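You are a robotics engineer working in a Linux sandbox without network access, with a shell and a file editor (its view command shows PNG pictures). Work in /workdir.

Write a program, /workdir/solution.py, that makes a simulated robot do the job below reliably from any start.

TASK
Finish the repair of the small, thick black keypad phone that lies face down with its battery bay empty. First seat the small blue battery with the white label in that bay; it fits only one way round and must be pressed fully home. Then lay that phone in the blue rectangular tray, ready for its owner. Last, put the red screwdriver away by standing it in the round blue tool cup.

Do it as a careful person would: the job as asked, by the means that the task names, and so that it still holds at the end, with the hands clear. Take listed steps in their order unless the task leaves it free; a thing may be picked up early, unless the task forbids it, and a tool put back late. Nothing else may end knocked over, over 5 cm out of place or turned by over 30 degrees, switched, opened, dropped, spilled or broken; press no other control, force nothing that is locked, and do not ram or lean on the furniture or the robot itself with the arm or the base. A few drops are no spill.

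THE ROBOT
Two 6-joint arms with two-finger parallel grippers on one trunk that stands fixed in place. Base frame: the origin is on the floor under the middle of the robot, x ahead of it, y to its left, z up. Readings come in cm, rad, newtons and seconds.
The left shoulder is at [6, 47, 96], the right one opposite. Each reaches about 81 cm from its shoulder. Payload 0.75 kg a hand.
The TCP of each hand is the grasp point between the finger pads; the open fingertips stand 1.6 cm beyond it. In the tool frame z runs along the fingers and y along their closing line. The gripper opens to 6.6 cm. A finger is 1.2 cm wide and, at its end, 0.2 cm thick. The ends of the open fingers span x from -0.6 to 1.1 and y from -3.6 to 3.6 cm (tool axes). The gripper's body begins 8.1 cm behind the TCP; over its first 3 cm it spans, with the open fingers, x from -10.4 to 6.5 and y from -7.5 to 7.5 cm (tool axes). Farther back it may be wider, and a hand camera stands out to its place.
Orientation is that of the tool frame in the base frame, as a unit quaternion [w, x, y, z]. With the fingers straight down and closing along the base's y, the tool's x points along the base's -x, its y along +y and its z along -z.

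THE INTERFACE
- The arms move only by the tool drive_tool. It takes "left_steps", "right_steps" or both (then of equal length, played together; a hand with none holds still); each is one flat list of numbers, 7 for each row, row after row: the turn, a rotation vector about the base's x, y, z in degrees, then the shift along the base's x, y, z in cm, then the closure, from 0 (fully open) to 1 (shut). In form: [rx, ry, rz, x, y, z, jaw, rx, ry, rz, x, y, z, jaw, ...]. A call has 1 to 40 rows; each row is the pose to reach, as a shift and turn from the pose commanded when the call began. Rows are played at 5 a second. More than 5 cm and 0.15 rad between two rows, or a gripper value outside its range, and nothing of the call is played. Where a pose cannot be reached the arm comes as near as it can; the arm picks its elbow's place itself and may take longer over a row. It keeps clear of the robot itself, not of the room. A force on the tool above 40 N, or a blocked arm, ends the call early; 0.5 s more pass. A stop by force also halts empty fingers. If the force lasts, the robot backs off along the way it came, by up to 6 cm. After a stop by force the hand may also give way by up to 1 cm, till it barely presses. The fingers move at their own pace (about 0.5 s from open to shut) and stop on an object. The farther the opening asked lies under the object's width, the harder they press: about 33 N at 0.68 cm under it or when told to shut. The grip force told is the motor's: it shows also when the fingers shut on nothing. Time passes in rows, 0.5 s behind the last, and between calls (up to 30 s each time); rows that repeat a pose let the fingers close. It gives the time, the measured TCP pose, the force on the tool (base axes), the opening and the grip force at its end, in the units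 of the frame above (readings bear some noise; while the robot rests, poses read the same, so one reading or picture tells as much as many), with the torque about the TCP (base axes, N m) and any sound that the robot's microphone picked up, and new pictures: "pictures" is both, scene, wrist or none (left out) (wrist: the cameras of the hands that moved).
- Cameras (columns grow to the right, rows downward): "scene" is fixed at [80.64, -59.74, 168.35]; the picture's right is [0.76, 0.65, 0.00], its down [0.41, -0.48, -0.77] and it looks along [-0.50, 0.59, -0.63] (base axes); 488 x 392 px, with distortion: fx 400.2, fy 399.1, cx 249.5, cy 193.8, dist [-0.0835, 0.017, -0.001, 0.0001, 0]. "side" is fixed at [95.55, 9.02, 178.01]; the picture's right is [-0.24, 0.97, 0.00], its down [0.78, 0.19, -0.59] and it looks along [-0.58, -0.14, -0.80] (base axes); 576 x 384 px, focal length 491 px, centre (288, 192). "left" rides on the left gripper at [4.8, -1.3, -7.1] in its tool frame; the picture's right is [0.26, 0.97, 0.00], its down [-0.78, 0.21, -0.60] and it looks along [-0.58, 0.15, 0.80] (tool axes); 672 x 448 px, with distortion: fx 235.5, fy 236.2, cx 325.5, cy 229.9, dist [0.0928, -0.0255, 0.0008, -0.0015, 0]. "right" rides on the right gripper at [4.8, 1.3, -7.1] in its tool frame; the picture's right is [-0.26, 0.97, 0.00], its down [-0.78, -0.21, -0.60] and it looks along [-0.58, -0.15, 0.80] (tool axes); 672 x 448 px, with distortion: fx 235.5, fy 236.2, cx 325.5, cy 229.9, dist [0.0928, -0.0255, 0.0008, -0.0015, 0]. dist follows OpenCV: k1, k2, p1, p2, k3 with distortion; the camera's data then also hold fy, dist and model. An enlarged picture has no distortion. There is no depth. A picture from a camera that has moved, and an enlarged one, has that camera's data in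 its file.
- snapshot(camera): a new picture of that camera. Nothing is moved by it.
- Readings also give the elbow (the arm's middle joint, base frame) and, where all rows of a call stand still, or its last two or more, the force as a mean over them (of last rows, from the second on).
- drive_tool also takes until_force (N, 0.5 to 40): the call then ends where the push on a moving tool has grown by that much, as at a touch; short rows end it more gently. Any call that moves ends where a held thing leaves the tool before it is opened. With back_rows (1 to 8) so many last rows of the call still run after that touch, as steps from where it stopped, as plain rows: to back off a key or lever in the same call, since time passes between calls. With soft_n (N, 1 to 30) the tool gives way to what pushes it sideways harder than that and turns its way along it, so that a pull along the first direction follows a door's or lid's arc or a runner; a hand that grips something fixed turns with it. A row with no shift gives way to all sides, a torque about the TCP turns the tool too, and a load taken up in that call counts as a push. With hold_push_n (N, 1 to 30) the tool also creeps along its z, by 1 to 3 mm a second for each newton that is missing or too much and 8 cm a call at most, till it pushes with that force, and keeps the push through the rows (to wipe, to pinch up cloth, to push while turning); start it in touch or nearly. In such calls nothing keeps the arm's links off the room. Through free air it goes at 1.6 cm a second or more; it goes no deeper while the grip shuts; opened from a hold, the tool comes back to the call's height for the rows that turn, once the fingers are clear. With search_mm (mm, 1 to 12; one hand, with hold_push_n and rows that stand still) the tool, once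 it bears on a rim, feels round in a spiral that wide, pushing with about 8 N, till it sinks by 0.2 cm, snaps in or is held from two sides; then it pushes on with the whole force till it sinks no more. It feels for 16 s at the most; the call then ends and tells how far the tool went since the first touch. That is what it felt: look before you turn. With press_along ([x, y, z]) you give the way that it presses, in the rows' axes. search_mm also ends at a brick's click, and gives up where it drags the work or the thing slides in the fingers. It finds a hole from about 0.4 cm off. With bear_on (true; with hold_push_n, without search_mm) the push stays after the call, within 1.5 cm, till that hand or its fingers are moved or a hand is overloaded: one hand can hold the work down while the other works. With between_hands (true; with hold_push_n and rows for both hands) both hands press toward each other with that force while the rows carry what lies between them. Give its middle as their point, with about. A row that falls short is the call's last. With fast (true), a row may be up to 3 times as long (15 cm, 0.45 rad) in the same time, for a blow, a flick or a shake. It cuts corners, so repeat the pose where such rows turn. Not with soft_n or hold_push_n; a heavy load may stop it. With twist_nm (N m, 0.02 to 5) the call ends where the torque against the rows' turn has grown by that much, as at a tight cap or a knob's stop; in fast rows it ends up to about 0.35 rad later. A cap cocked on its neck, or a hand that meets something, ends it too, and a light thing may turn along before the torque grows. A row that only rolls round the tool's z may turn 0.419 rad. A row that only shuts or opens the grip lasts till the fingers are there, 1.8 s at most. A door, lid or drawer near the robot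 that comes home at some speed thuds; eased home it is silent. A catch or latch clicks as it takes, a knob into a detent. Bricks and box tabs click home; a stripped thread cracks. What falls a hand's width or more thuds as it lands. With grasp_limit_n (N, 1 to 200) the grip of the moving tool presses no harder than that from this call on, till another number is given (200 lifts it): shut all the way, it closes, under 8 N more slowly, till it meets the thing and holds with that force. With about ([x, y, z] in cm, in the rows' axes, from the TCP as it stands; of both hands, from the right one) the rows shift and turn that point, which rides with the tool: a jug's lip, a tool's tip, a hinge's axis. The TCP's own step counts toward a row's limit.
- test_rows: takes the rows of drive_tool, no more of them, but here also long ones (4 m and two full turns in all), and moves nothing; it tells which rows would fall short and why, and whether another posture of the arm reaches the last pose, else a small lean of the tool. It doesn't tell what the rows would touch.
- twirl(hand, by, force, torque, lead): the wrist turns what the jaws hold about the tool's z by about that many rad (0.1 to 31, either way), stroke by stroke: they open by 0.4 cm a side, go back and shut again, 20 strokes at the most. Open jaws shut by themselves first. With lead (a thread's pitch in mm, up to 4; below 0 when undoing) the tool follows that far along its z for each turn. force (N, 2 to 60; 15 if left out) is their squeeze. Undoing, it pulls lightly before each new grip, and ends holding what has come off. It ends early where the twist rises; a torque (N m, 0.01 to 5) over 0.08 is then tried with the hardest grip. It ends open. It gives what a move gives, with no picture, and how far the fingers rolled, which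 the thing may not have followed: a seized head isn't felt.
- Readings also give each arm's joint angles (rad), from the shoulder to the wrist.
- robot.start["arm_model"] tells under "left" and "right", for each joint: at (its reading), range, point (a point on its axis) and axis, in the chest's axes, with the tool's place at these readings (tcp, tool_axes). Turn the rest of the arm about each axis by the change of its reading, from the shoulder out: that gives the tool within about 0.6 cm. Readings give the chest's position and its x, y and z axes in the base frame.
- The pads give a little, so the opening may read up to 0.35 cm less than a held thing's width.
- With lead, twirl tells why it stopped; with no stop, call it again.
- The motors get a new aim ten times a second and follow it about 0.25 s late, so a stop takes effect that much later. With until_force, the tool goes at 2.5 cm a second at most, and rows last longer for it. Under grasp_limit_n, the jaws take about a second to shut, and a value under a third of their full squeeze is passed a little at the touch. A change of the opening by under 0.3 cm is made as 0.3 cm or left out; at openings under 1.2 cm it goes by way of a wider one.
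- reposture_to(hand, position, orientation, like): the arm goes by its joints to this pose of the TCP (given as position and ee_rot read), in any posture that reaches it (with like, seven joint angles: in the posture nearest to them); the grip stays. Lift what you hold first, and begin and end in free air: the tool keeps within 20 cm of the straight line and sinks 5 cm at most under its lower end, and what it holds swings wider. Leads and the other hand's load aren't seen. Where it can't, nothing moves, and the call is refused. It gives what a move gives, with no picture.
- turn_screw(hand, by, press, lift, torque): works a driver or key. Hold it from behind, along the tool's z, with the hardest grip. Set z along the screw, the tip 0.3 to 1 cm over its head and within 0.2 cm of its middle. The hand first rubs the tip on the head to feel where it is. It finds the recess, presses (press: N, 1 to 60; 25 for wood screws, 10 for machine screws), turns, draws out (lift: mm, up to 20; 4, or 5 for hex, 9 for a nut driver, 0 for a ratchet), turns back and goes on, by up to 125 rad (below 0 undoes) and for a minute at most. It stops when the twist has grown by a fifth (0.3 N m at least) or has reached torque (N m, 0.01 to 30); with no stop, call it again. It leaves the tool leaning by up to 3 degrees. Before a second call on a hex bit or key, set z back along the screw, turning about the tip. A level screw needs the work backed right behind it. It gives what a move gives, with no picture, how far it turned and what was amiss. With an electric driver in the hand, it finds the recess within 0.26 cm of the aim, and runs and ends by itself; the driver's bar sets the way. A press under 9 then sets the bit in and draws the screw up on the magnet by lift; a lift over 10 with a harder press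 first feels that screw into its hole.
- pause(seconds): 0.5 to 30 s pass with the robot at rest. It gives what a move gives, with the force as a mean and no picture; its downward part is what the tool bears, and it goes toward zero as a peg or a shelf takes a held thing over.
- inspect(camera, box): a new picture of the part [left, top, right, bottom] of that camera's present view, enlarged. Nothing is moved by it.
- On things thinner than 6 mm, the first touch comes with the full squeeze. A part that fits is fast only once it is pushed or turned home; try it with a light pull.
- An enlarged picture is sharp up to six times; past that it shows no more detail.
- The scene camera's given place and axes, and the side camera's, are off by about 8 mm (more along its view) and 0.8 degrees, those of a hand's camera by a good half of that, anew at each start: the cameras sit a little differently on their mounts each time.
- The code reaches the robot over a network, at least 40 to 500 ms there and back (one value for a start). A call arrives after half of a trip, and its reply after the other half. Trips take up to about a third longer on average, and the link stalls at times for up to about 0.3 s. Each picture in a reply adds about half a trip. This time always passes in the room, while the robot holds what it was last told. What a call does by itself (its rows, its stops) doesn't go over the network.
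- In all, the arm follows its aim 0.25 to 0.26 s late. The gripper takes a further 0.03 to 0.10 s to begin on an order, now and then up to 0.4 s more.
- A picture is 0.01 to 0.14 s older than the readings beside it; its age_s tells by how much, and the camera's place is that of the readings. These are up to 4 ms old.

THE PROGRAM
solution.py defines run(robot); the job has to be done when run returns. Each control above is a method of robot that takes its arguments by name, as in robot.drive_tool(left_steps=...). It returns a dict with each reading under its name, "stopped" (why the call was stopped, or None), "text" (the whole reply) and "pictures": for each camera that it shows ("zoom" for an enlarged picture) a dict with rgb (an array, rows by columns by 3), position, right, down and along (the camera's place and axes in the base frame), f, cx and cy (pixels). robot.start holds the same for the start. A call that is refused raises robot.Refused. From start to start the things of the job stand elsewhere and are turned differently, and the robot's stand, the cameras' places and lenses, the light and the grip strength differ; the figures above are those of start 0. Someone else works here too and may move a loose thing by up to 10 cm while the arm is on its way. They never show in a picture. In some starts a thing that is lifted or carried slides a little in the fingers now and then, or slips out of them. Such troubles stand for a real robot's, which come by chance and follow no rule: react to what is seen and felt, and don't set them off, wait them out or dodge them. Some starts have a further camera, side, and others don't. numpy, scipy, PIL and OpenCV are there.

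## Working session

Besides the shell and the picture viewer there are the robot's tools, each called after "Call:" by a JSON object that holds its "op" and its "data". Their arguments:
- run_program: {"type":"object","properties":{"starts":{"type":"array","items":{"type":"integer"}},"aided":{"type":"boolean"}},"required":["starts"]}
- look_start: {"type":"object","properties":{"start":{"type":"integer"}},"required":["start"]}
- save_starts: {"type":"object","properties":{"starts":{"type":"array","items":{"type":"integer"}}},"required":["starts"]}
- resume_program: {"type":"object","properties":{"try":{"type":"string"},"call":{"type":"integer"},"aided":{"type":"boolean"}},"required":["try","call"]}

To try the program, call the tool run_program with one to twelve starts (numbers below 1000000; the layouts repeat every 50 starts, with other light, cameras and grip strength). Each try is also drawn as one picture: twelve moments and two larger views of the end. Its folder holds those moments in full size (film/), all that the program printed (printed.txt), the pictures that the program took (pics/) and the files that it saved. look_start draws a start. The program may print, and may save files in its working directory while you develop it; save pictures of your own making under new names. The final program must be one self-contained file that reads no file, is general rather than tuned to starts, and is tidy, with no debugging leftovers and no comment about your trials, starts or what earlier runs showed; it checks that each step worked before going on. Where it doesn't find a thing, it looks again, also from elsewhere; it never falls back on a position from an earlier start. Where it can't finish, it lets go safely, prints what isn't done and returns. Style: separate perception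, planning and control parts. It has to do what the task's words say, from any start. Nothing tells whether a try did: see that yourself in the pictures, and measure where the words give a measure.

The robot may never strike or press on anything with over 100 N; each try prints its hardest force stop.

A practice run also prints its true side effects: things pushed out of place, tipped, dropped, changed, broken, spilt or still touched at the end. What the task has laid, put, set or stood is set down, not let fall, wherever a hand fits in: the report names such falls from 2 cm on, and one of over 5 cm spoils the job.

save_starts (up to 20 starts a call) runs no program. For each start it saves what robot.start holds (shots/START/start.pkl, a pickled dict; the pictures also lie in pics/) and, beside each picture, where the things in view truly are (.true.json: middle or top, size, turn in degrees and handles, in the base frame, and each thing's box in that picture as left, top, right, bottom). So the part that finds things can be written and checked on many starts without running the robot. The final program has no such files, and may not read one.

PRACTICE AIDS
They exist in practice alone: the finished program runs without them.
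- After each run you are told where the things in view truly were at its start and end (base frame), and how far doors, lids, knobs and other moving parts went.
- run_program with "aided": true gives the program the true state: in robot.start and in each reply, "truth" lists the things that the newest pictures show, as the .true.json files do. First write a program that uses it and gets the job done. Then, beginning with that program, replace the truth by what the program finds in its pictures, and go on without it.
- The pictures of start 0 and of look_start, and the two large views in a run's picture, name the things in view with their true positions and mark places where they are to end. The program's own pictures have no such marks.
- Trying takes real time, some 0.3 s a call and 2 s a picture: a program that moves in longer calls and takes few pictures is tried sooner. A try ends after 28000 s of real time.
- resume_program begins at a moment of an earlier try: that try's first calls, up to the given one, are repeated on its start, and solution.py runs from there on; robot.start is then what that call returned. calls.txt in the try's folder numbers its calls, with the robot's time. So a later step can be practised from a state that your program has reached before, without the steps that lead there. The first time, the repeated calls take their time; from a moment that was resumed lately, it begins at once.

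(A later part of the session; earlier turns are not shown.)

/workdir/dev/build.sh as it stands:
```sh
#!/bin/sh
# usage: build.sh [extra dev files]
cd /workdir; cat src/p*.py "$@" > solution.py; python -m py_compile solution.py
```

```bash
cd /workdir; cat src/p4_control.py
```

```text
# ---------------------------------------------------------------- control: the arms

class Setback(Exception):
    """Something went wrong that a fresh attempt may put right."""


class Lost(Setback):
    """A thing was not found anywhere."""


class Arm:
    """One arm with its gripper and camera.

    The readings are off by a lean and an offset that change slowly with the posture. They are
    measured against things that lie flat, and `pose` and all targets are free of them.
    """
    play = np.array([2.5, 19, 5, 1, 2, 2]) * 1e-3
    sag = np.array([0, 26, 0, 0, 0, 0]) * 1e-3
    least_bend = 0.5

    def __init__(self, robot, side):
        self.robot, self.side = robot, side
        self.kinematics = Kinematics(robot.start, side)
        self.lean, self.offset, self.mount = np.eye(3), np.zeros(3), np.eye(4)
        self.hand, self.jaw, self.snap_heard = Hand(), 0.0, False
        self.note(robot.start)
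        self.first_picture, self.first_reading = robot.start["pictures"][side], self.reading

    def note(self, reply):
        w, x, y, z = reply[self.side + "_ee_rot"]
        self.reading = pose_of(Rotation.from_quat([x, y, z, w]).as_matrix(), reply[self.side + "_position"])
        self.hand.opening = float(reply[self.side + "_opening"])
        self.bears_on = reply[self.side + "_wrist_force"][2] > 15

    @property
    def pose(self):
        return pose_of(self.lean @ self.reading[:3, :3], self.reading[:3, 3] + self.offset)

    def as_read(self, pose):
        return pose_of(self.lean.T @ pose[:3, :3], pose[:3, 3] - self.offset)

    def strain(self, poses, slack=1.0):
        return self.kinematics.strain(poses, slack)

    def levelled(self, seen, yaw=None):
        """The turn about the tool that makes a pose level, and gives it this yaw if given; and the pose so turned."""
        rotation = rotation_by(unit(np.cross(seen[:3, 2], (0, 0, 1))) * tilt_of(seen))
        if yaw is not None:
            rotation = rotation_by((0, 0, yaw - yaw_of(rotation @ seen[:3, :3]))) @ rotation
        tool = self.pose[:3, 3]
        return rotation, pose_of(rotation @ seen[:3, :3], tool + rotation @ (seen[:3, 3] - tool))

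    def drive(self, readings, **options):
        """Play a row for each of these poses, given as they would be read."""
        base, reply = self.reading, None
        for first in range(0, len(readings), 40):
            chunk = readings[first:first + 40]
            rows = [[*np.degrees(rotation_vector(pose @ inverse(base))), *(pose - base)[:3, 3], self.jaw] for pose in chunk]
            reply = self.robot.drive_tool(**{self.side + "_steps": np.ravel(rows).tolist()}, **options)
            self.note(reply)
            self.snap_heard |= any(sound in reply["text"].partition("heard:")[2] for sound in ("snap", "click"))
            base = chunk[-1]
            if reply["stopped"]:
                break
        return reply

    def rows(self, corners, stride):
        """Poses that lead through the corners, each joint pushed through its play and let off at the end, less the arm's sag."""
        start = joints = self.kinematics.joints(self.reading)
        points = []
        for corner in corners:
            target = self.kinematics.joints(self.as_read(corner), self.least_bend)
            change = target - joints
            span = max(np.abs(change[:3]) @ (60, 60, 45) + np.abs(change[3:5]).sum() * 20, np.abs(change[5]) * 28)
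            if span < 0.02:
                continue
            push = np.clip(change / 0.002, -1, 1) * self.play
            points += [point + push for point in [joints, *between(joints, target, int(span / stride) + 1), target]]
            joints = target
        poses = [self.reading]
        for point in points + [joints]:
            pose = self.kinematics.forward(point - self.sag * (np.sin(point) - np.sin(start)))
            distance, angle = gap(poses[-1], pose)
            count = int(max(distance / 4.8, angle / 0.145)) + 1
            poses += [blend(poses[-1], pose, (step + 1) / count) for step in range(count)]
        return poses[1:]

    def move(self, *corners, stride=4.0):
        reply = self.drive(self.rows(corners, stride))
        if self.hand.load and self.hand.opening < 0.5 * HANDLING[self.hand.load].width:
            raise Setback(f"the {self.hand.load.name} slipped out of the fingers")
        if reply["stopped"]:
            raise Setback(f"the {self.side} arm was stopped: {reply['stopped']}")

    def slide(self, target, stride=1.5):
        """Move along a straight line."""
        count = int(gap(self.pose, target)[0] / 5) + 1
        self.move(*(blend(self.pose, target, (step + 1) / count) for step in range(count)), stride=stride)

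    def settle(self, target, tolerance=0.1):
        """Move straight to a near target, and correct until the reading is within the tolerance or the hand bears on something."""
        for _ in range(4):
            distance, angle = gap(self.pose, target)
            if distance + 4 * angle < tolerance or self.bears_on and target[2, 3] < self.pose[2, 3]:
                break
            self.slide(target)

    def rise(self, height):
        """Move straight up. After a press that takes several goes, since the soft joints unwind first."""
        target = shift(z=height) @ self.pose
        for _ in range(6):
            self.slide(target)
            if target[2, 3] - self.pose[2, 3] < 0.3 + 0.2 * height:
                break

    def travel(self, target, things):
        corners = route(self.kinematics, self.pose, target, self.hand, things)
        if corners is None:
            raise Setback(f"the {self.side} hand has no clear way")
        self.move(*corners, stride=3.0 if self.hand.load else 4.0)

    def set_opening(self, opening):
        self.jaw = float(np.clip(1 - opening / FULL_OPENING, 0, 1))
        self.drive([self.reading] * 2)

    def press(self, force, way=np.zeros(3)):
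        """Press straight down for some seconds, then go along a level way while pressing on."""
        stroke = between(self.reading, shift(*way) @ self.reading, int(np.linalg.norm(way) / 0.4) + 1)
        self.drive([self.reading] * 14 + stroke, hold_push_n=force, press_along=[0, 0, -1])

    def eye(self):
        """The hand's camera in the tool frame, with the fingers and the load marked as hidden."""
        view = View(self.first_picture, self.mount @ inverse(self.first_reading))
        for hull in self.hand.hulls():
            view.hide(hull)
        return view

    def calibrate(self):
        """Find how the camera sits on its mount, from the open fingers before two backgrounds."""
        first = View(self.first_picture, inverse(self.first_reading))
        sighting = find_fingers([first, View(zoom(self.robot, self.side, first, FINGERS.corners, 1.0), inverse(self.reading))])
        self.mount = inverse(sighting.pose)
        return sighting.support > 0.5

    def view(self, points=None, margin=0.0):
        """A new picture with the fingers marked as hidden, enlarged around some points if these are given."""
        if points is None:
            picture = self.robot.snapshot(camera=self.side)["pictures"][self.side]
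        else:
            picture = zoom(self.robot, self.side, self.eye(), apply(inverse(self.pose), points), margin)
        view = View(picture, self.pose @ self.mount @ inverse(self.reading))
        for hull in finger_hulls(self.hand.opening):
            view.hide(apply(self.pose, hull))
        return view


def zoom(robot, camera, view, points, margin):
    """An enlarged picture of what a camera's view shows of some points and a margin around them."""
    pixels, pad = view.project(points), margin * view.scale(points)
    low = np.clip(pixels.min(0) - pad, 0, view.size - 60)
    high = np.clip(pixels.max(0) + pad, low + 60, view.size)
    return robot.inspect(camera=camera, box=[int(value) for value in (*low, *high)])["pictures"]["zoom"]


# ---------------------------------------------------------------- control: looking

class FixedCamera:
    """A camera in the room. It remembers where it saw things that no hand has touched since.

    Its offset is measured against the first sighting of such a thing by a hand's camera.
    """

    def __init__(self, robot, name, arms):
        self.robot, self.name, self.arms = robot, name, arms
        self.eye = np.array(robot.start["pictures"][name]["position"])
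        self.seen, self.offset = {}, None

    def view(self, points=None, margin=0.0):
        """A new picture with the hands marked as hidden, enlarged around some points if these are given."""
        if points is None:
            view = View(self.robot.snapshot(camera=self.name)["pictures"][self.name])
        else:
            view = View(zoom(self.robot, self.name, View(self.robot.start["pictures"][self.name]), points, margin))
        for arm in self.arms:
            for hull in arm.hand.hulls() + HAND_PARTS:
                view.hide(apply(arm.pose, hull), 0.6)
        return view

    def view_of(self, area):
        return self.view(box(area[:2], area[2:], (COUNTER_Z, COUNTER_Z + 4)))

    def grounded(self, shape, pose):
        """A sighting slid along its ray to the counter, since the ray is known better than the distance."""
        ray = pose[:3, 3] - self.eye
        return shift(*ray * (COUNTER_Z + shape.rest_height - pose[2, 3]) / ray[2]) @ pose

    def corrected(self, pose):
        return pose if self.offset is None else shift(*self.offset) @ pose


class Lookout:
    """Keeps the poses of the things that no hand holds, as the cameras show them."""
    area = (22, 72, -44, 48)
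    tiles = ((24, 64, -38, 2), (24, 64, -16, 24), (24, 64, 6, 46))

    def __init__(self, robot, arms):
        self.cameras = [FixedCamera(robot, name, arms) for name in ("side", "scene") if name in robot.start["pictures"]]
        self.things = {}

    def put(self, shape, pose):
        """Note a thing's pose. What lies on the thing goes along."""
        if shape in self.things:
            pose = like(shape, pose, self.things[shape])
            for rider in riders_of(shape, self.things):
                self.things[rider] = pose @ inverse(self.things[shape]) @ self.things[rider]
        self.things[shape] = pose

    def touch(self, shape):
        """Note that a thing may have been shifted or turned."""
        for camera in self.cameras:
            camera.seen.pop(shape, None)

    def take(self, shape):
        """Strike a thing off; gives its pose."""
        self.touch(shape)
        return self.things.pop(shape)

    def witness(self, shape, pose):
        """The fixed camera that saw a thing at about this pose, or None."""
        return next((camera for camera in self.cameras
                     if shape in camera.seen and not has_moved(shape, pose, camera.corrected(camera.seen[shape]), 4.5)), None)

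    def rests(self, shape, pose):
        """Whether a thing seen at this pose lies on the bare counter."""
        if not shape.may_lean or self.witness(shape, pose) and lies_flat(shape, self.things[shape]) and tilt_of(pose) < 0.2:
            return True
        level = abs(pose[2, 3] - COUNTER_Z - shape.rest_height) < 2.3 and tilt_of(pose) < 0.13
        return level and not supports_of(shape, pose, self.things)

    def put_as_seen(self, shape, pose):
        self.put(shape, laid_flat(shape, pose) if self.rests(shape, pose) else pose)

    def look_of(self, shape):
        return PHONE_BACK if shape is PHONE and riders_of(PHONE, self.things) else shape

    def is_masked(self, shape):
        """Whether a thing may not be recognised for what lies on it."""
        return self.look_of(shape) is PHONE_BACK and covers_plate(against_seat(self.things))

    def spot(self, shape, view, area, enlarged):
        """Search a view for a thing; gives the likely pose that an enlarged picture bears out best, or None."""
        def confirmed(candidates):
            for candidate in candidates:
                if candidate.support > 0.6 * shape.least_support:
                    close = enlarged(apply(candidate.pose, shape.corners), 2.5)
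                    sighting = recognise(self.look_of(shape), close, candidate.pose, 2.0)
                    if sighting and in_plain_view(shape, close, sighting):
                        yield sighting

        for lift in (0.0, 1.4, 3.0) if shape.may_lean and shape in self.things else (0.0,):
            sighting = best_of(confirmed(search(self.look_of(shape), view, area, lift)[:2]))
            if sighting:
                return sighting.pose
        return None

    def locate(self, camera, shape, view, area):
        """Search a fixed camera's view for a thing; gives its pose, or None."""
        pose = self.spot(shape, view, area, camera.view)
        if pose is None or supports_of(shape, camera.corrected(pose), self.things):
            return pose
        return camera.grounded(shape, pose)

    def note(self, camera, shape, pose):
        """Note a fixed camera's sighting."""
        self.touch(shape)
        self.put_as_seen(shape, camera.corrected(pose))
        camera.seen[shape] = pose

    def find(self, shapes):
        """Search the fixed cameras' pictures: where the things last were, whole, and in parts. Gives those not found."""
        missing = list(shapes)
        last = [around(self.things[shape], 14) for shape in shapes if shape in self.things]
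        for area, camera in itertools.product((*last, self.area, *self.tiles), self.cameras):
            view = missing and (camera.view() if area is self.area else camera.view_of(area))
            for shape in list(missing):
                pose = self.locate(camera, shape, view, area)
                if pose is not None:
                    self.note(camera, shape, pose)
                    missing.remove(shape)
        return missing

    def watch(self, shape):
        """Look for a thing with the fixed cameras around where it was; gives the camera that sees it, and its pose there."""
        area = around(self.things[shape], 13)
        for camera in sorted(self.cameras, key=lambda camera: shape not in camera.seen):
            pose = self.locate(camera, shape, camera.view_of(area), area)
            if pose is not None:
                return camera, pose
        return None, None

    def was_moved(self, shape):
        """Whether a fixed camera shows a thing at another place than before; that place is noted."""
        camera, pose = self.watch(shape)
        moved = camera and (has_moved(shape, pose, camera.seen[shape], 1.5) if shape in camera.seen
                            else has_moved(shape, camera.corrected(pose), self.things[shape], 4.5))
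        if moved:
            self.note(camera, shape, pose)
        return bool(moved)

    def sighting(self, arm, shape, doubt):
        """A hand camera's sighting of a thing, or None. The hand's lean makes the doubt grow with the distance."""
        guess = self.things[shape]
        doubt *= max(np.linalg.norm((arm.pose @ arm.eye().pose - guess)[:3, 3]) / 13, 1)
        return recognise(self.look_of(shape), self.covered(arm.view(apply(guess, shape.corners), doubt + 0.4), arm, shape), guess, doubt)

    def look(self, arm, shape, doubt):
        """Sight a thing with a hand's camera where it is expected; tells whether it was seen."""
        sighting = self.sighting(arm, shape, doubt)
        if sighting:
            self.accept(arm, shape, sighting.pose)
        return sighting is not None

    def glance(self, arm, shape, doubt):
        """Sight a thing on the side, if enough of it shows, and learn nothing else from it."""
        sighting = self.sighting(arm, shape, doubt)
        if sighting and sighting.seen > 0.45:
            self.put_as_seen(shape, sighting.pose)

    def look_around(self, arm, shape, area):
        """Search all of a hand camera's picture for a thing; tells whether it was seen."""
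        def view(*part):
            return self.covered(arm.view(*part), arm, None)

        pose = self.spot(shape, view(), area, view)
        if pose is not None:
            self.accept(arm, shape, pose)
        return pose is not None

    def covered(self, view, arm, shape):
        """The view with what the hand's load covers marked as hidden, and what lies on the thing."""
        if arm.hand.load:
            view.hide(apply(arm.pose @ arm.hand.grip, arm.hand.load.corners))
        for rider in riders_of(shape, self.things):
            view.hide(apply(self.things[rider], rider.corners))
        return view

    def measure_grip(self, arm):
        """Measure how the load lies in the hand; tells whether it was seen."""
        load, expected = arm.hand.load, arm.pose @ arm.hand.grip
        pivot = apply(inverse(arm.hand.grip), FINGERTIP) * (0, 1, 0)
        sighting = recognise_held(load, arm.view(apply(expected, load.corners), 1.5), expected, pivot)
        if sighting:
            arm.hand.grip = inverse(arm.pose) @ sighting.pose
        return sighting is not None

    def accept(self, arm, shape, seen):
        """Note a hand camera's sighting, and learn from it the errors of the arm and of the fixed camera."""
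        camera = self.witness(shape, seen)
        if self.rests(shape, seen):
            rotation, level = arm.levelled(seen, yaw_of(like(shape, camera.seen[shape], seen)) if camera else None)
            seen = laid_flat(shape, level)
            arm.lean, arm.offset = rotation @ arm.lean, arm.offset + (seen - level)[:3, 3]
        self.put(shape, seen)
        if camera and camera.offset is None:
            camera.offset = (seen - camera.seen[shape])[:3, 3] * (1, 1, 0)
            for other in without(camera.seen, shape):
                self.things[other] = camera.corrected(self.things[other])
```

```bash
cd /workdir; cat src/p5_job.py; dev/build.sh dev/tail.py
```

```text
# ---------------------------------------------------------------- control: handling things

class Worker:
    """Finds, picks up and sets down things with the two arms."""

    def __init__(self, robot):
        self.arms = [Arm(robot, side) for side in ("left", "right")]
        self.lookout = Lookout(robot, self.arms)
        self.things = self.lookout.things
        self.ground = self.errors_at_grip = None
        self.astray = {}

    def holder(self, shape):
        return next((arm for arm in self.arms if arm.hand.load is shape), None)

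    def park(self, arm):
        """Take an empty hand up and aside, out of the cameras' and the other arm's way."""
        target = shift(25, 0.87 * arm.kinematics.shoulder[1], COUNTER_Z + 23) @ turn("y", np.pi)
        if not arm.hand.load and gap(arm.pose, target)[0] > 4:
            arm.travel(target, self.things)

    def engage(self, arm):
        """Make an empty hand ready for work."""
        for other in self.arms:
            if other is not arm:
                self.park(other)
        arm.set_opening(FULL_OPENING)

    def survey(self, shapes):
        """Calibrate the hands' cameras, find the things, and note the free ground that they mark out."""
        for arm in self.arms:
            self.park(arm)
            for sideways in (0, 6, -6):
                arm.settle(shift(y=sideways) @ arm.pose, 2.0)
                if arm.calibrate():
                    break
        self.find([shape for shape in shapes if shape not in self.things])
        self.ground = Ground(self.things)

    def clear_hands(self):
        for arm in self.arms:
            if arm.hand.load:
                self.put_down(arm)
            self.park(arm)

    def start_afresh(self, shapes):
        """Empty and park the hands, and give up what is believed about the places of these things."""
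        self.clear_hands()
        self.astray.update({shape: None for shape in shapes if not self.lookout.is_masked(shape)})

    def find(self, shapes):
        """Find things anywhere: with the fixed cameras, again with the hands aside, then with the hands' cameras."""
        missing = self.lookout.find(shapes)
        if missing:
            self.clear_hands()
            missing = self.lookout.find(missing)
        for arm, (x, y) in itertools.product(self.arms, ((32, 0.6), (32, 0.2), (42, 0.3), (44, 0.65))):
            if missing:
                self.engage(arm)
                arm.travel(shift(x, y * arm.kinematics.shoulder[1], COUNTER_Z + 20) @ turn("y", np.pi - 0.2), self.things)
                missing = [shape for shape in missing if not self.lookout.look_around(arm, shape, self.lookout.area)]
        if missing:
            raise Lost("cannot find the " + " and the ".join(shape.name for shape in missing))

    def find_astray(self):
        """Find what has gone astray, first with the hand that lost it. What isn't flat and by itself gets a close look."""
        astray = dict(self.astray)
        self.find([shape for shape, arm in astray.items()
                   if not (arm and self.lookout.look_around(arm, shape, around(self.things[shape], 13)))])
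        self.astray.clear()
        for shape in astray:
            if shape.may_lean and (not lies_flat(shape, self.things[shape]) or neighbours_of(shape, self.things)):
                self.visit(shape)

    def visit(self, shape):
        """Look at a thing from above with whichever hand gets there best; gives that arm."""
        pose = self.things[shape]
        top = shift(*pose[:2, 3], apply(pose, shape.corners)[:, 2].max() + 1.0) @ turn("z", yaw_of(pose))
        arm, tool = self.reach(top, np.radians(np.arange(0, 360, 30)), without(self.things, shape))
        self.examine(arm, shape, inverse(pose) @ tool, 1.0, 1.5)
        return arm

    def reach(self, pose, yaws, things):
        """An arm, made ready, and its tool pose for bringing the fingertips to a pose."""
        plan = plan_touch(self.arms, pose, yaws, things)
        if plan is None:
            raise Setback("no hand gets there")
        self.engage(plan[0])
        return plan

    def examine(self, arm, shape, work, doubt, lowest):
        """Look at a thing from near a tool pose given in its frame; if need be from farther off."""
        for farther in (0, 1, 2):
            shown = {self.lookout.look_of(thing): self.things[thing] for thing in self.stack(shape)}
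            pose = viewpoint(arm, shown, self.things[shape] @ work, self.things, self.ground, doubt + farther, lowest + 2 * farther)
            if pose is not None:
                arm.travel(pose, self.things)
                if self.sight(arm, shape, min(2 * doubt + farther, 2.0)):
                    return
        self.start_afresh(self.stack(shape))
        raise Setback(f"the {shape.name} cannot be seen from near")

    def stack(self, shape):
        return [*supports_of(shape, self.things[shape], self.things), shape]

    def sight(self, arm, shape, doubt):
        """Sight what a thing lies on, the thing and its neighbours; tells whether the first two were seen."""
        stack = self.stack(shape)
        for thing in stack:
            before = self.things[thing]
            if not self.lookout.look(arm, thing, doubt) and (thing is shape or not self.lookout.is_masked(thing)):
                self.watch(thing)
                if not self.lookout.look_around(arm, thing, around(before, 13)):
                    return False
            if has_moved(thing, self.things[thing], before):
                raise Setback(f"the {thing.name} has moved")
        for thing in neighbours_of(shape, self.things):
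            if thing not in stack and doubt > 0.5:
                self.lookout.glance(arm, thing, doubt)
        return True

    def follow(self, arm, shape):
        """Sight a thing anew during close work."""
        if not self.sight(arm, shape, 0.3):
            raise Setback(f"the {shape.name} is lost from sight")

    def check_grip(self, arm, shallowest=np.inf):
        """Measure how the load lies in the hand. One that isn't recognised there, or is held too high up, is put down."""
        load = arm.hand.load
        seen = self.lookout.measure_grip(arm)
        if not seen:
            arm.rise(1.0)
            seen = self.lookout.measure_grip(arm)
        if not seen or apply(inverse(arm.hand.grip), FINGERTIP)[2] > shallowest:
            self.put_down(arm)
            self.astray[load] = arm
            raise Setback(f"the {load.name} has shifted in the fingers")

    def watch(self, *shapes):
        for shape in shapes:
            if self.lookout.was_moved(shape):
                raise Setback(f"the {shape.name} has moved")

    def plan(self, shape, destination, arms=None, former=None):
        plan = plan_transfer(arms or self.arms, shape, destination, self.things, former)
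        if plan is None:
            raise Setback(f"no grip brings the {shape.name} there")
        return plan

    def pick_up(self, shape, destination):
        """Grip a thing in a way that also reaches the destination, and lift it."""
        handling, plan = HANDLING[shape], self.plan(shape, destination)
        arm, over = plan.arm, np.ptp(shape.corners[:, 2]) + 0.4
        self.engage(arm)
        self.examine(arm, shape, plan.hold, 2.0, over + 2.5)
        self.watch(CUP, TRAY)
        hold = self.plan(shape, destination, [arm], plan).hold
        arm.set_opening(max(handling.opening, 4.5))
        self.examine(arm, shape, hold, 0.4, over)
        arm.set_opening(handling.opening)
        arm.settle(self.things[shape] @ shift(z=over) @ hold, 0.25)
        arm.settle(self.things[shape] @ hold)
        if shape is not SCREWDRIVER:
            self.follow(arm, shape)
            arm.settle(self.things[shape] @ hold, 0.13)
        arm.set_opening(0.0)
        self.lookout.touch(shape)
        if abs(arm.hand.opening - handling.width + 0.1) > 0.45:
            self.astray[shape] = arm
            raise Setback(f"the grip missed the {shape.name}")
        self.errors_at_grip = arm.lean, arm.offset
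        arm.hand.load, arm.hand.grip = shape, inverse(arm.pose) @ self.lookout.take(shape)
        arm.rise(2.0)
        self.check_grip(arm, handling.shallowest)

    def let_go(self, arm, spare):
        """Open the fingers by so much, and note where the load is."""
        load, pose = arm.hand.load, arm.pose @ arm.hand.grip
        arm.hand.load = None
        arm.set_opening(HANDLING[load].width + spare)
        self.lookout.put(load, pose)

    def put_on_counter(self, arm, spot):
        shape = arm.hand.load
        arm.lean, arm.offset = self.errors_at_grip
        arm.travel(shift(z=2.5) @ spot @ inverse(arm.hand.grip), self.things)
        self.lookout.measure_grip(arm)
        arm.settle(shift(z=0.8) @ spot @ inverse(arm.hand.grip), 0.4)
        arm.settle(shift(z=0.2) @ spot @ inverse(arm.hand.grip), 0.25)
        self.let_go(arm, 1.4)
        self.lookout.put(shape, laid_flat(shape, self.things[shape]))
        arm.rise(3.0)

    def put_down(self, arm):
        """Lay a hand's load on the nearest free spot."""
        spot = nearest_spot(arm, self.things, self.ground)
        if spot is None:
            raise Setback(f"no free spot for the {arm.hand.load.name}")
        self.put_on_counter(arm, spot)

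    def drag(self, shape):
        """Draw a thing away from its neighbours with the shut fingers' tips on its top."""
        spot = dragging_spot(shape, self.things[shape])
        arm, tool = self.reach(spot, np.radians(np.arange(0, 360, 30)), without(self.things, shape))
        self.examine(arm, shape, inverse(self.things[shape]) @ tool, 0.8, 2.5)
        tool = shift(*(dragging_spot(shape, self.things[shape]) - spot)[:3, 3]) @ tool
        way = plan_drag(arm, tool, shape, self.things, self.ground)
        arm.set_opening(0.0)
        arm.settle(shift(z=2.5) @ tool, 0.4)
        arm.settle(shift(z=0.5) @ tool, 0.25)
        arm.press(3, way)
        self.lookout.put(shape, laid_flat(shape, shift(*way) @ self.lookout.take(shape)))
        self.astray[shape] = arm
        arm.rise(5.0)
        arm.set_opening(FULL_OPENING)
        self.find_astray()

    def free(self, shape):
        for _ in range(2):
            if not self.holder(shape) and is_stuck(shape, self.things):
                self.drag(shape)

    def move_within_reach(self, shape):
        """Bring a thing to a better spot first, if what is to be done with it is hard or impossible where it lies."""
        direct = onward_cost(self.arms, shape, self.things)
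        if direct > 4.5:
            spot, cost = plan_detour(self.arms, shape, self.things, self.ground)
            if cost + 1.0 < direct:
                self.pick_up(shape, on_counter(spot))
                self.put_on_counter(self.holder(shape), spot)
            elif np.isinf(direct) and shape is not PHONE:
                self.drag(shape)

    def drop_useless_grip(self, shape):
        arm = self.holder(shape)
        if arm and plan_transfer([arm], shape, DESTINATIONS[shape], self.things) is None:
            self.put_down(arm)

    def take(self, shape):
        """The arm that holds a thing so that it reaches its destination; the thing is picked up or gripped anew if need be."""
        self.drop_useless_grip(shape)
        if not self.holder(shape):
            self.free(shape)
            self.move_within_reach(shape)
            self.pick_up(shape, DESTINATIONS[shape])
        return self.holder(shape)

    def recover(self):
        """After a setback: note what has slipped out of a hand, and take the hands off the things."""
        for arm in self.arms:
            load = arm.hand.load
            if load and arm.hand.opening < 0.5 * HANDLING[load].width:
                self.lookout.put(load, laid_flat(load, arm.pose @ arm.hand.grip))
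                arm.hand.load, self.astray[load] = None, arm
            if not arm.hand.load and arm.jaw == 1.0 and arm.hand.opening > 0.5:
                arm.set_opening(min(arm.hand.opening + 1.0, FULL_OPENING))
            for _ in range(4):
                if height_of(arm.pose, arm.hand) < 2.0 or clearance(arm.pose, Hand(FULL_OPENING), self.things) < 0.3:
                    arm.rise(2.5)
            if arm in self.astray.values():
                arm.set_opening(FULL_OPENING)


# ---------------------------------------------------------------- the job

class Repair:
    """The three steps. Each starts from whatever state it finds and returns only once its result has been seen."""

    def __init__(self, robot):
        self.worker = Worker(robot)
        self.lookout, self.things = self.worker.lookout, self.worker.things

    def survey(self):
        self.worker.survey((BATTERY, PHONE, TRAY, CUP, SCREWDRIVER))

    def seat_battery(self):
        worker = self.worker
        if worker.holder(PHONE):
            worker.put_down(worker.holder(PHONE))
        worker.find_astray()
        worker.drop_useless_grip(BATTERY)
        if worker.holder(BATTERY):
            self.lay_in_bay(worker.holder(BATTERY))
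        elif not over_bay(against_seat(self.things)):
            worker.free(BATTERY)
            if BATTERY not in riders_of(PHONE, self.things):
                worker.move_within_reach(PHONE)
            self.lay_in_bay(worker.take(BATTERY))
        elif not in_bay(against_seat(self.things)):
            if is_stuck(BATTERY, self.things):
                self.slide_into_bay()
            else:
                self.lay_in_bay(worker.take(BATTERY))
        self.press_home()
        self.lookout.take(BATTERY)
        self.lookout.put(LOADED_PHONE, self.lookout.take(PHONE))

    def lay_in_bay(self, arm):
        worker = self.worker

        def above(rise):
            """The tool's pose with the battery over its seat and the fingertips so far over the rim."""
            tool = self.things[PHONE] @ PHONE.seat @ inverse(arm.hand.grip)
            return shift(z=PHONE.rim + rise - height_of(tool, Hand(arm.hand.opening))) @ tool

        worker.examine(arm, PHONE, PHONE.seat @ inverse(arm.hand.grip), 1.0, 2.2)
        worker.plan(BATTERY, IN_BAY)
        worker.check_grip(arm)
        worker.examine(arm, PHONE, PHONE.seat @ inverse(arm.hand.grip), 0.3, 1.5)
        arm.settle(above(0.7), 0.2)
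        for rise in (0.5, 0.12, 0.12, 0.12):
            arm.settle(above(rise))
            worker.check_grip(arm)
            worker.follow(arm, PHONE)
            distance, angle = gap(arm.pose, above(0.12))
            if distance + 3 * angle < 0.13:
                break
        if apart(arm.pose, above(0.12)) > 0.2:
            raise Setback("the battery cannot be brought over the bay")
        worker.let_go(arm, 1.2)
        self.lookout.put(BATTERY, self.things[PHONE] @ PHONE.seat)
        arm.rise(2.0)

    def slide_into_bay(self):
        """Cage a battery that hangs on the bay's side between the fingertips, and slide it to the middle."""
        worker = self.worker
        x, y = against_seat(self.things)[:2, 3]
        middle = self.things[PHONE] @ PHONE.seat @ shift(0, y, PHONE.rim + 0.12 - PHONE.seat[2, 3])
        arm, tool = worker.reach(middle, (np.pi / 2, -np.pi / 2), without(self.things, PHONE, BATTERY))
        hold = inverse(self.things[PHONE]) @ tool
        worker.examine(arm, BATTERY, inverse(self.things[BATTERY]) @ tool, 0.5, 1.5)
        for rise in (1.2, 0):
            arm.settle(self.things[PHONE] @ shift(x, 0, rise) @ hold, 0.15)
        arm.set_opening(HANDLING[BATTERY].width + 0.2)
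        arm.settle(self.things[PHONE] @ hold)
        arm.set_opening(HANDLING[BATTERY].opening)
        self.lookout.put(BATTERY, self.things[PHONE] @ PHONE.seat @ shift(y=y))
        arm.rise(2.0)

    def press_home(self):
        """Press the battery's middle with the fingertips, harder each time, until it is seen to be home."""
        worker = self.worker
        top = self.things[PHONE] @ PHONE.seat @ shift(z=BATTERY.top + 0.1)
        arm, tool = worker.reach(top, np.radians(np.arange(0, 360, 30)), without(self.things, PHONE, BATTERY))
        hold = inverse(self.things[PHONE]) @ tool

        def measure():
            arm.set_opening(FULL_OPENING)
            worker.examine(arm, BATTERY, inverse(self.things[BATTERY]) @ self.things[PHONE] @ hold, 0.6, 2.0)
            if not in_bay(against_seat(self.things)):
                raise Setback("the battery lies askew")
            return against_seat(self.things)

        before = measure()
        self.lookout.touch(PHONE)
        for force in (8, 16, 24, 30):
            arm.set_opening(1.0)
            arm.settle(shift(z=0.4) @ self.things[PHONE] @ hold, 0.2)
            arm.press(force)
            arm.rise(2.0)
            if is_home(measure(), before, any(arm.snap_heard for arm in worker.arms)):
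                return
        raise Setback("the battery does not go home")

    def lay_phone(self):
        worker = self.worker
        worker.find_astray()
        if worker.holder(LOADED_PHONE) or not in_tray(self.things):
            self.lower_into_tray(worker.take(LOADED_PHONE))
        worker.visit(LOADED_PHONE)
        if not in_tray(self.things):
            raise Setback("the phone does not lie in the tray")

    def lower_into_tray(self, arm):
        worker = self.worker
        for doubt, lowest in ((0.8, IN_TRAY.rise + 0.3), (0.3, IN_TRAY.rise)):
            goal = worker.plan(LOADED_PHONE, IN_TRAY).goal
            worker.examine(arm, TRAY, goal @ inverse(arm.hand.grip), doubt, lowest)
            worker.check_grip(arm)
        tool = self.things[TRAY] @ goal @ inverse(arm.hand.grip)
        arm.settle(shift(z=IN_TRAY.rise - 0.3) @ tool, 0.2)
        arm.settle(shift(z=2.0) @ tool, 0.3)
        arm.settle(shift(z=0.1) @ tool, 0.2)
        worker.let_go(arm, 0.5)
        arm.rise(IN_TRAY.rise + 0.5)

    def stand_screwdriver(self):
        worker = self.worker
        beside_cup = SCREWDRIVER in worker.astray and apart(self.things[SCREWDRIVER], self.things[CUP]) < 9
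        if not (beside_cup and self.seen_in_cup()):
            worker.find_astray()
            self.lower_into_cup(worker.take(SCREWDRIVER))
            if not self.seen_in_cup():
                raise Setback("the screwdriver is not in the cup")

    def lower_into_cup(self, arm):
        worker = self.worker

        def above(rise):
            return shift(z=rise) @ self.things[CUP] @ goal @ inverse(arm.hand.grip)

        for doubt in (2.5, 1.8):
            goal = worker.plan(SCREWDRIVER, IN_CUP).goal
            worker.examine(arm, CUP, goal @ inverse(arm.hand.grip), doubt, 2.0)
            worker.check_grip(arm)
        for _ in range(3):
            goal = worker.plan(SCREWDRIVER, IN_CUP).goal
            arm.travel(above(IN_CUP.rise), self.things)
            worker.watch(CUP)
            worker.check_grip(arm)
            if gap(arm.pose, above(IN_CUP.rise))[1] < 0.1:
                break
        arm.settle(above(IN_CUP.rise), 0.7)
        arm.slide(above(2.5), 2.5)
        arm.settle(above(0.0), 0.35)
        worker.let_go(arm, 1.8)
        worker.astray[SCREWDRIVER] = arm
        arm.slide(shift(z=1.5) @ arm.pose @ shift(z=-8))

    def seen_in_cup(self):
        self.worker.clear_hands()
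        camera, cup = self.lookout.watch(CUP)
        return bool(camera) and red_in_cup(camera.view(apply(cup, CUP.corners), 1.0), cup) > 0.6


def persist(robot, worker, step, shapes, attempts):
    """Run a step, and again after each setback; gives the last setback if it never succeeds.

    When a setback repeats itself, the step's things are looked for afresh.
    """
    setbacks = []
    while len(setbacks) < attempts:
        try:
            if setbacks:
                worker.recover()
            if len(setbacks) > 1 and str(setbacks[-1]) == str(setbacks[-2]):
                worker.start_afresh(shapes)
            step()
            return None
        except (Setback, robot.Refused) as setback:
            print("setback:", setback)
            setbacks.append(setback)
            if sum(isinstance(earlier, Lost) for earlier in setbacks) > 2:
                break
    return setbacks[-1]


def run(robot):
    repair = Repair(robot)
    steps = [("finding the things", repair.survey, ()),
             ("seating the battery", repair.seat_battery, (PHONE, BATTERY)),
             ("laying the phone in the tray", repair.lay_phone, (TRAY, LOADED_PHONE)),
             ("standing the screwdriver in the cup", repair.stand_screwdriver, (CUP, SCREWDRIVER))]
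    for index, (name, step, shapes) in enumerate(steps):
        trouble = persist(robot, repair.worker, step, shapes, 14)
        if trouble:
            print("Not done:", ", ".join(name for name, _, _ in steps[index:]) + ";", trouble)
            break
    else:
        print("Done: the battery is home, the phone lies in the tray and the screwdriver stands in the cup.")
    if persist(robot, repair.worker, repair.worker.clear_hands, (), 3):
        print("Not done: taking the hands clear.")
```

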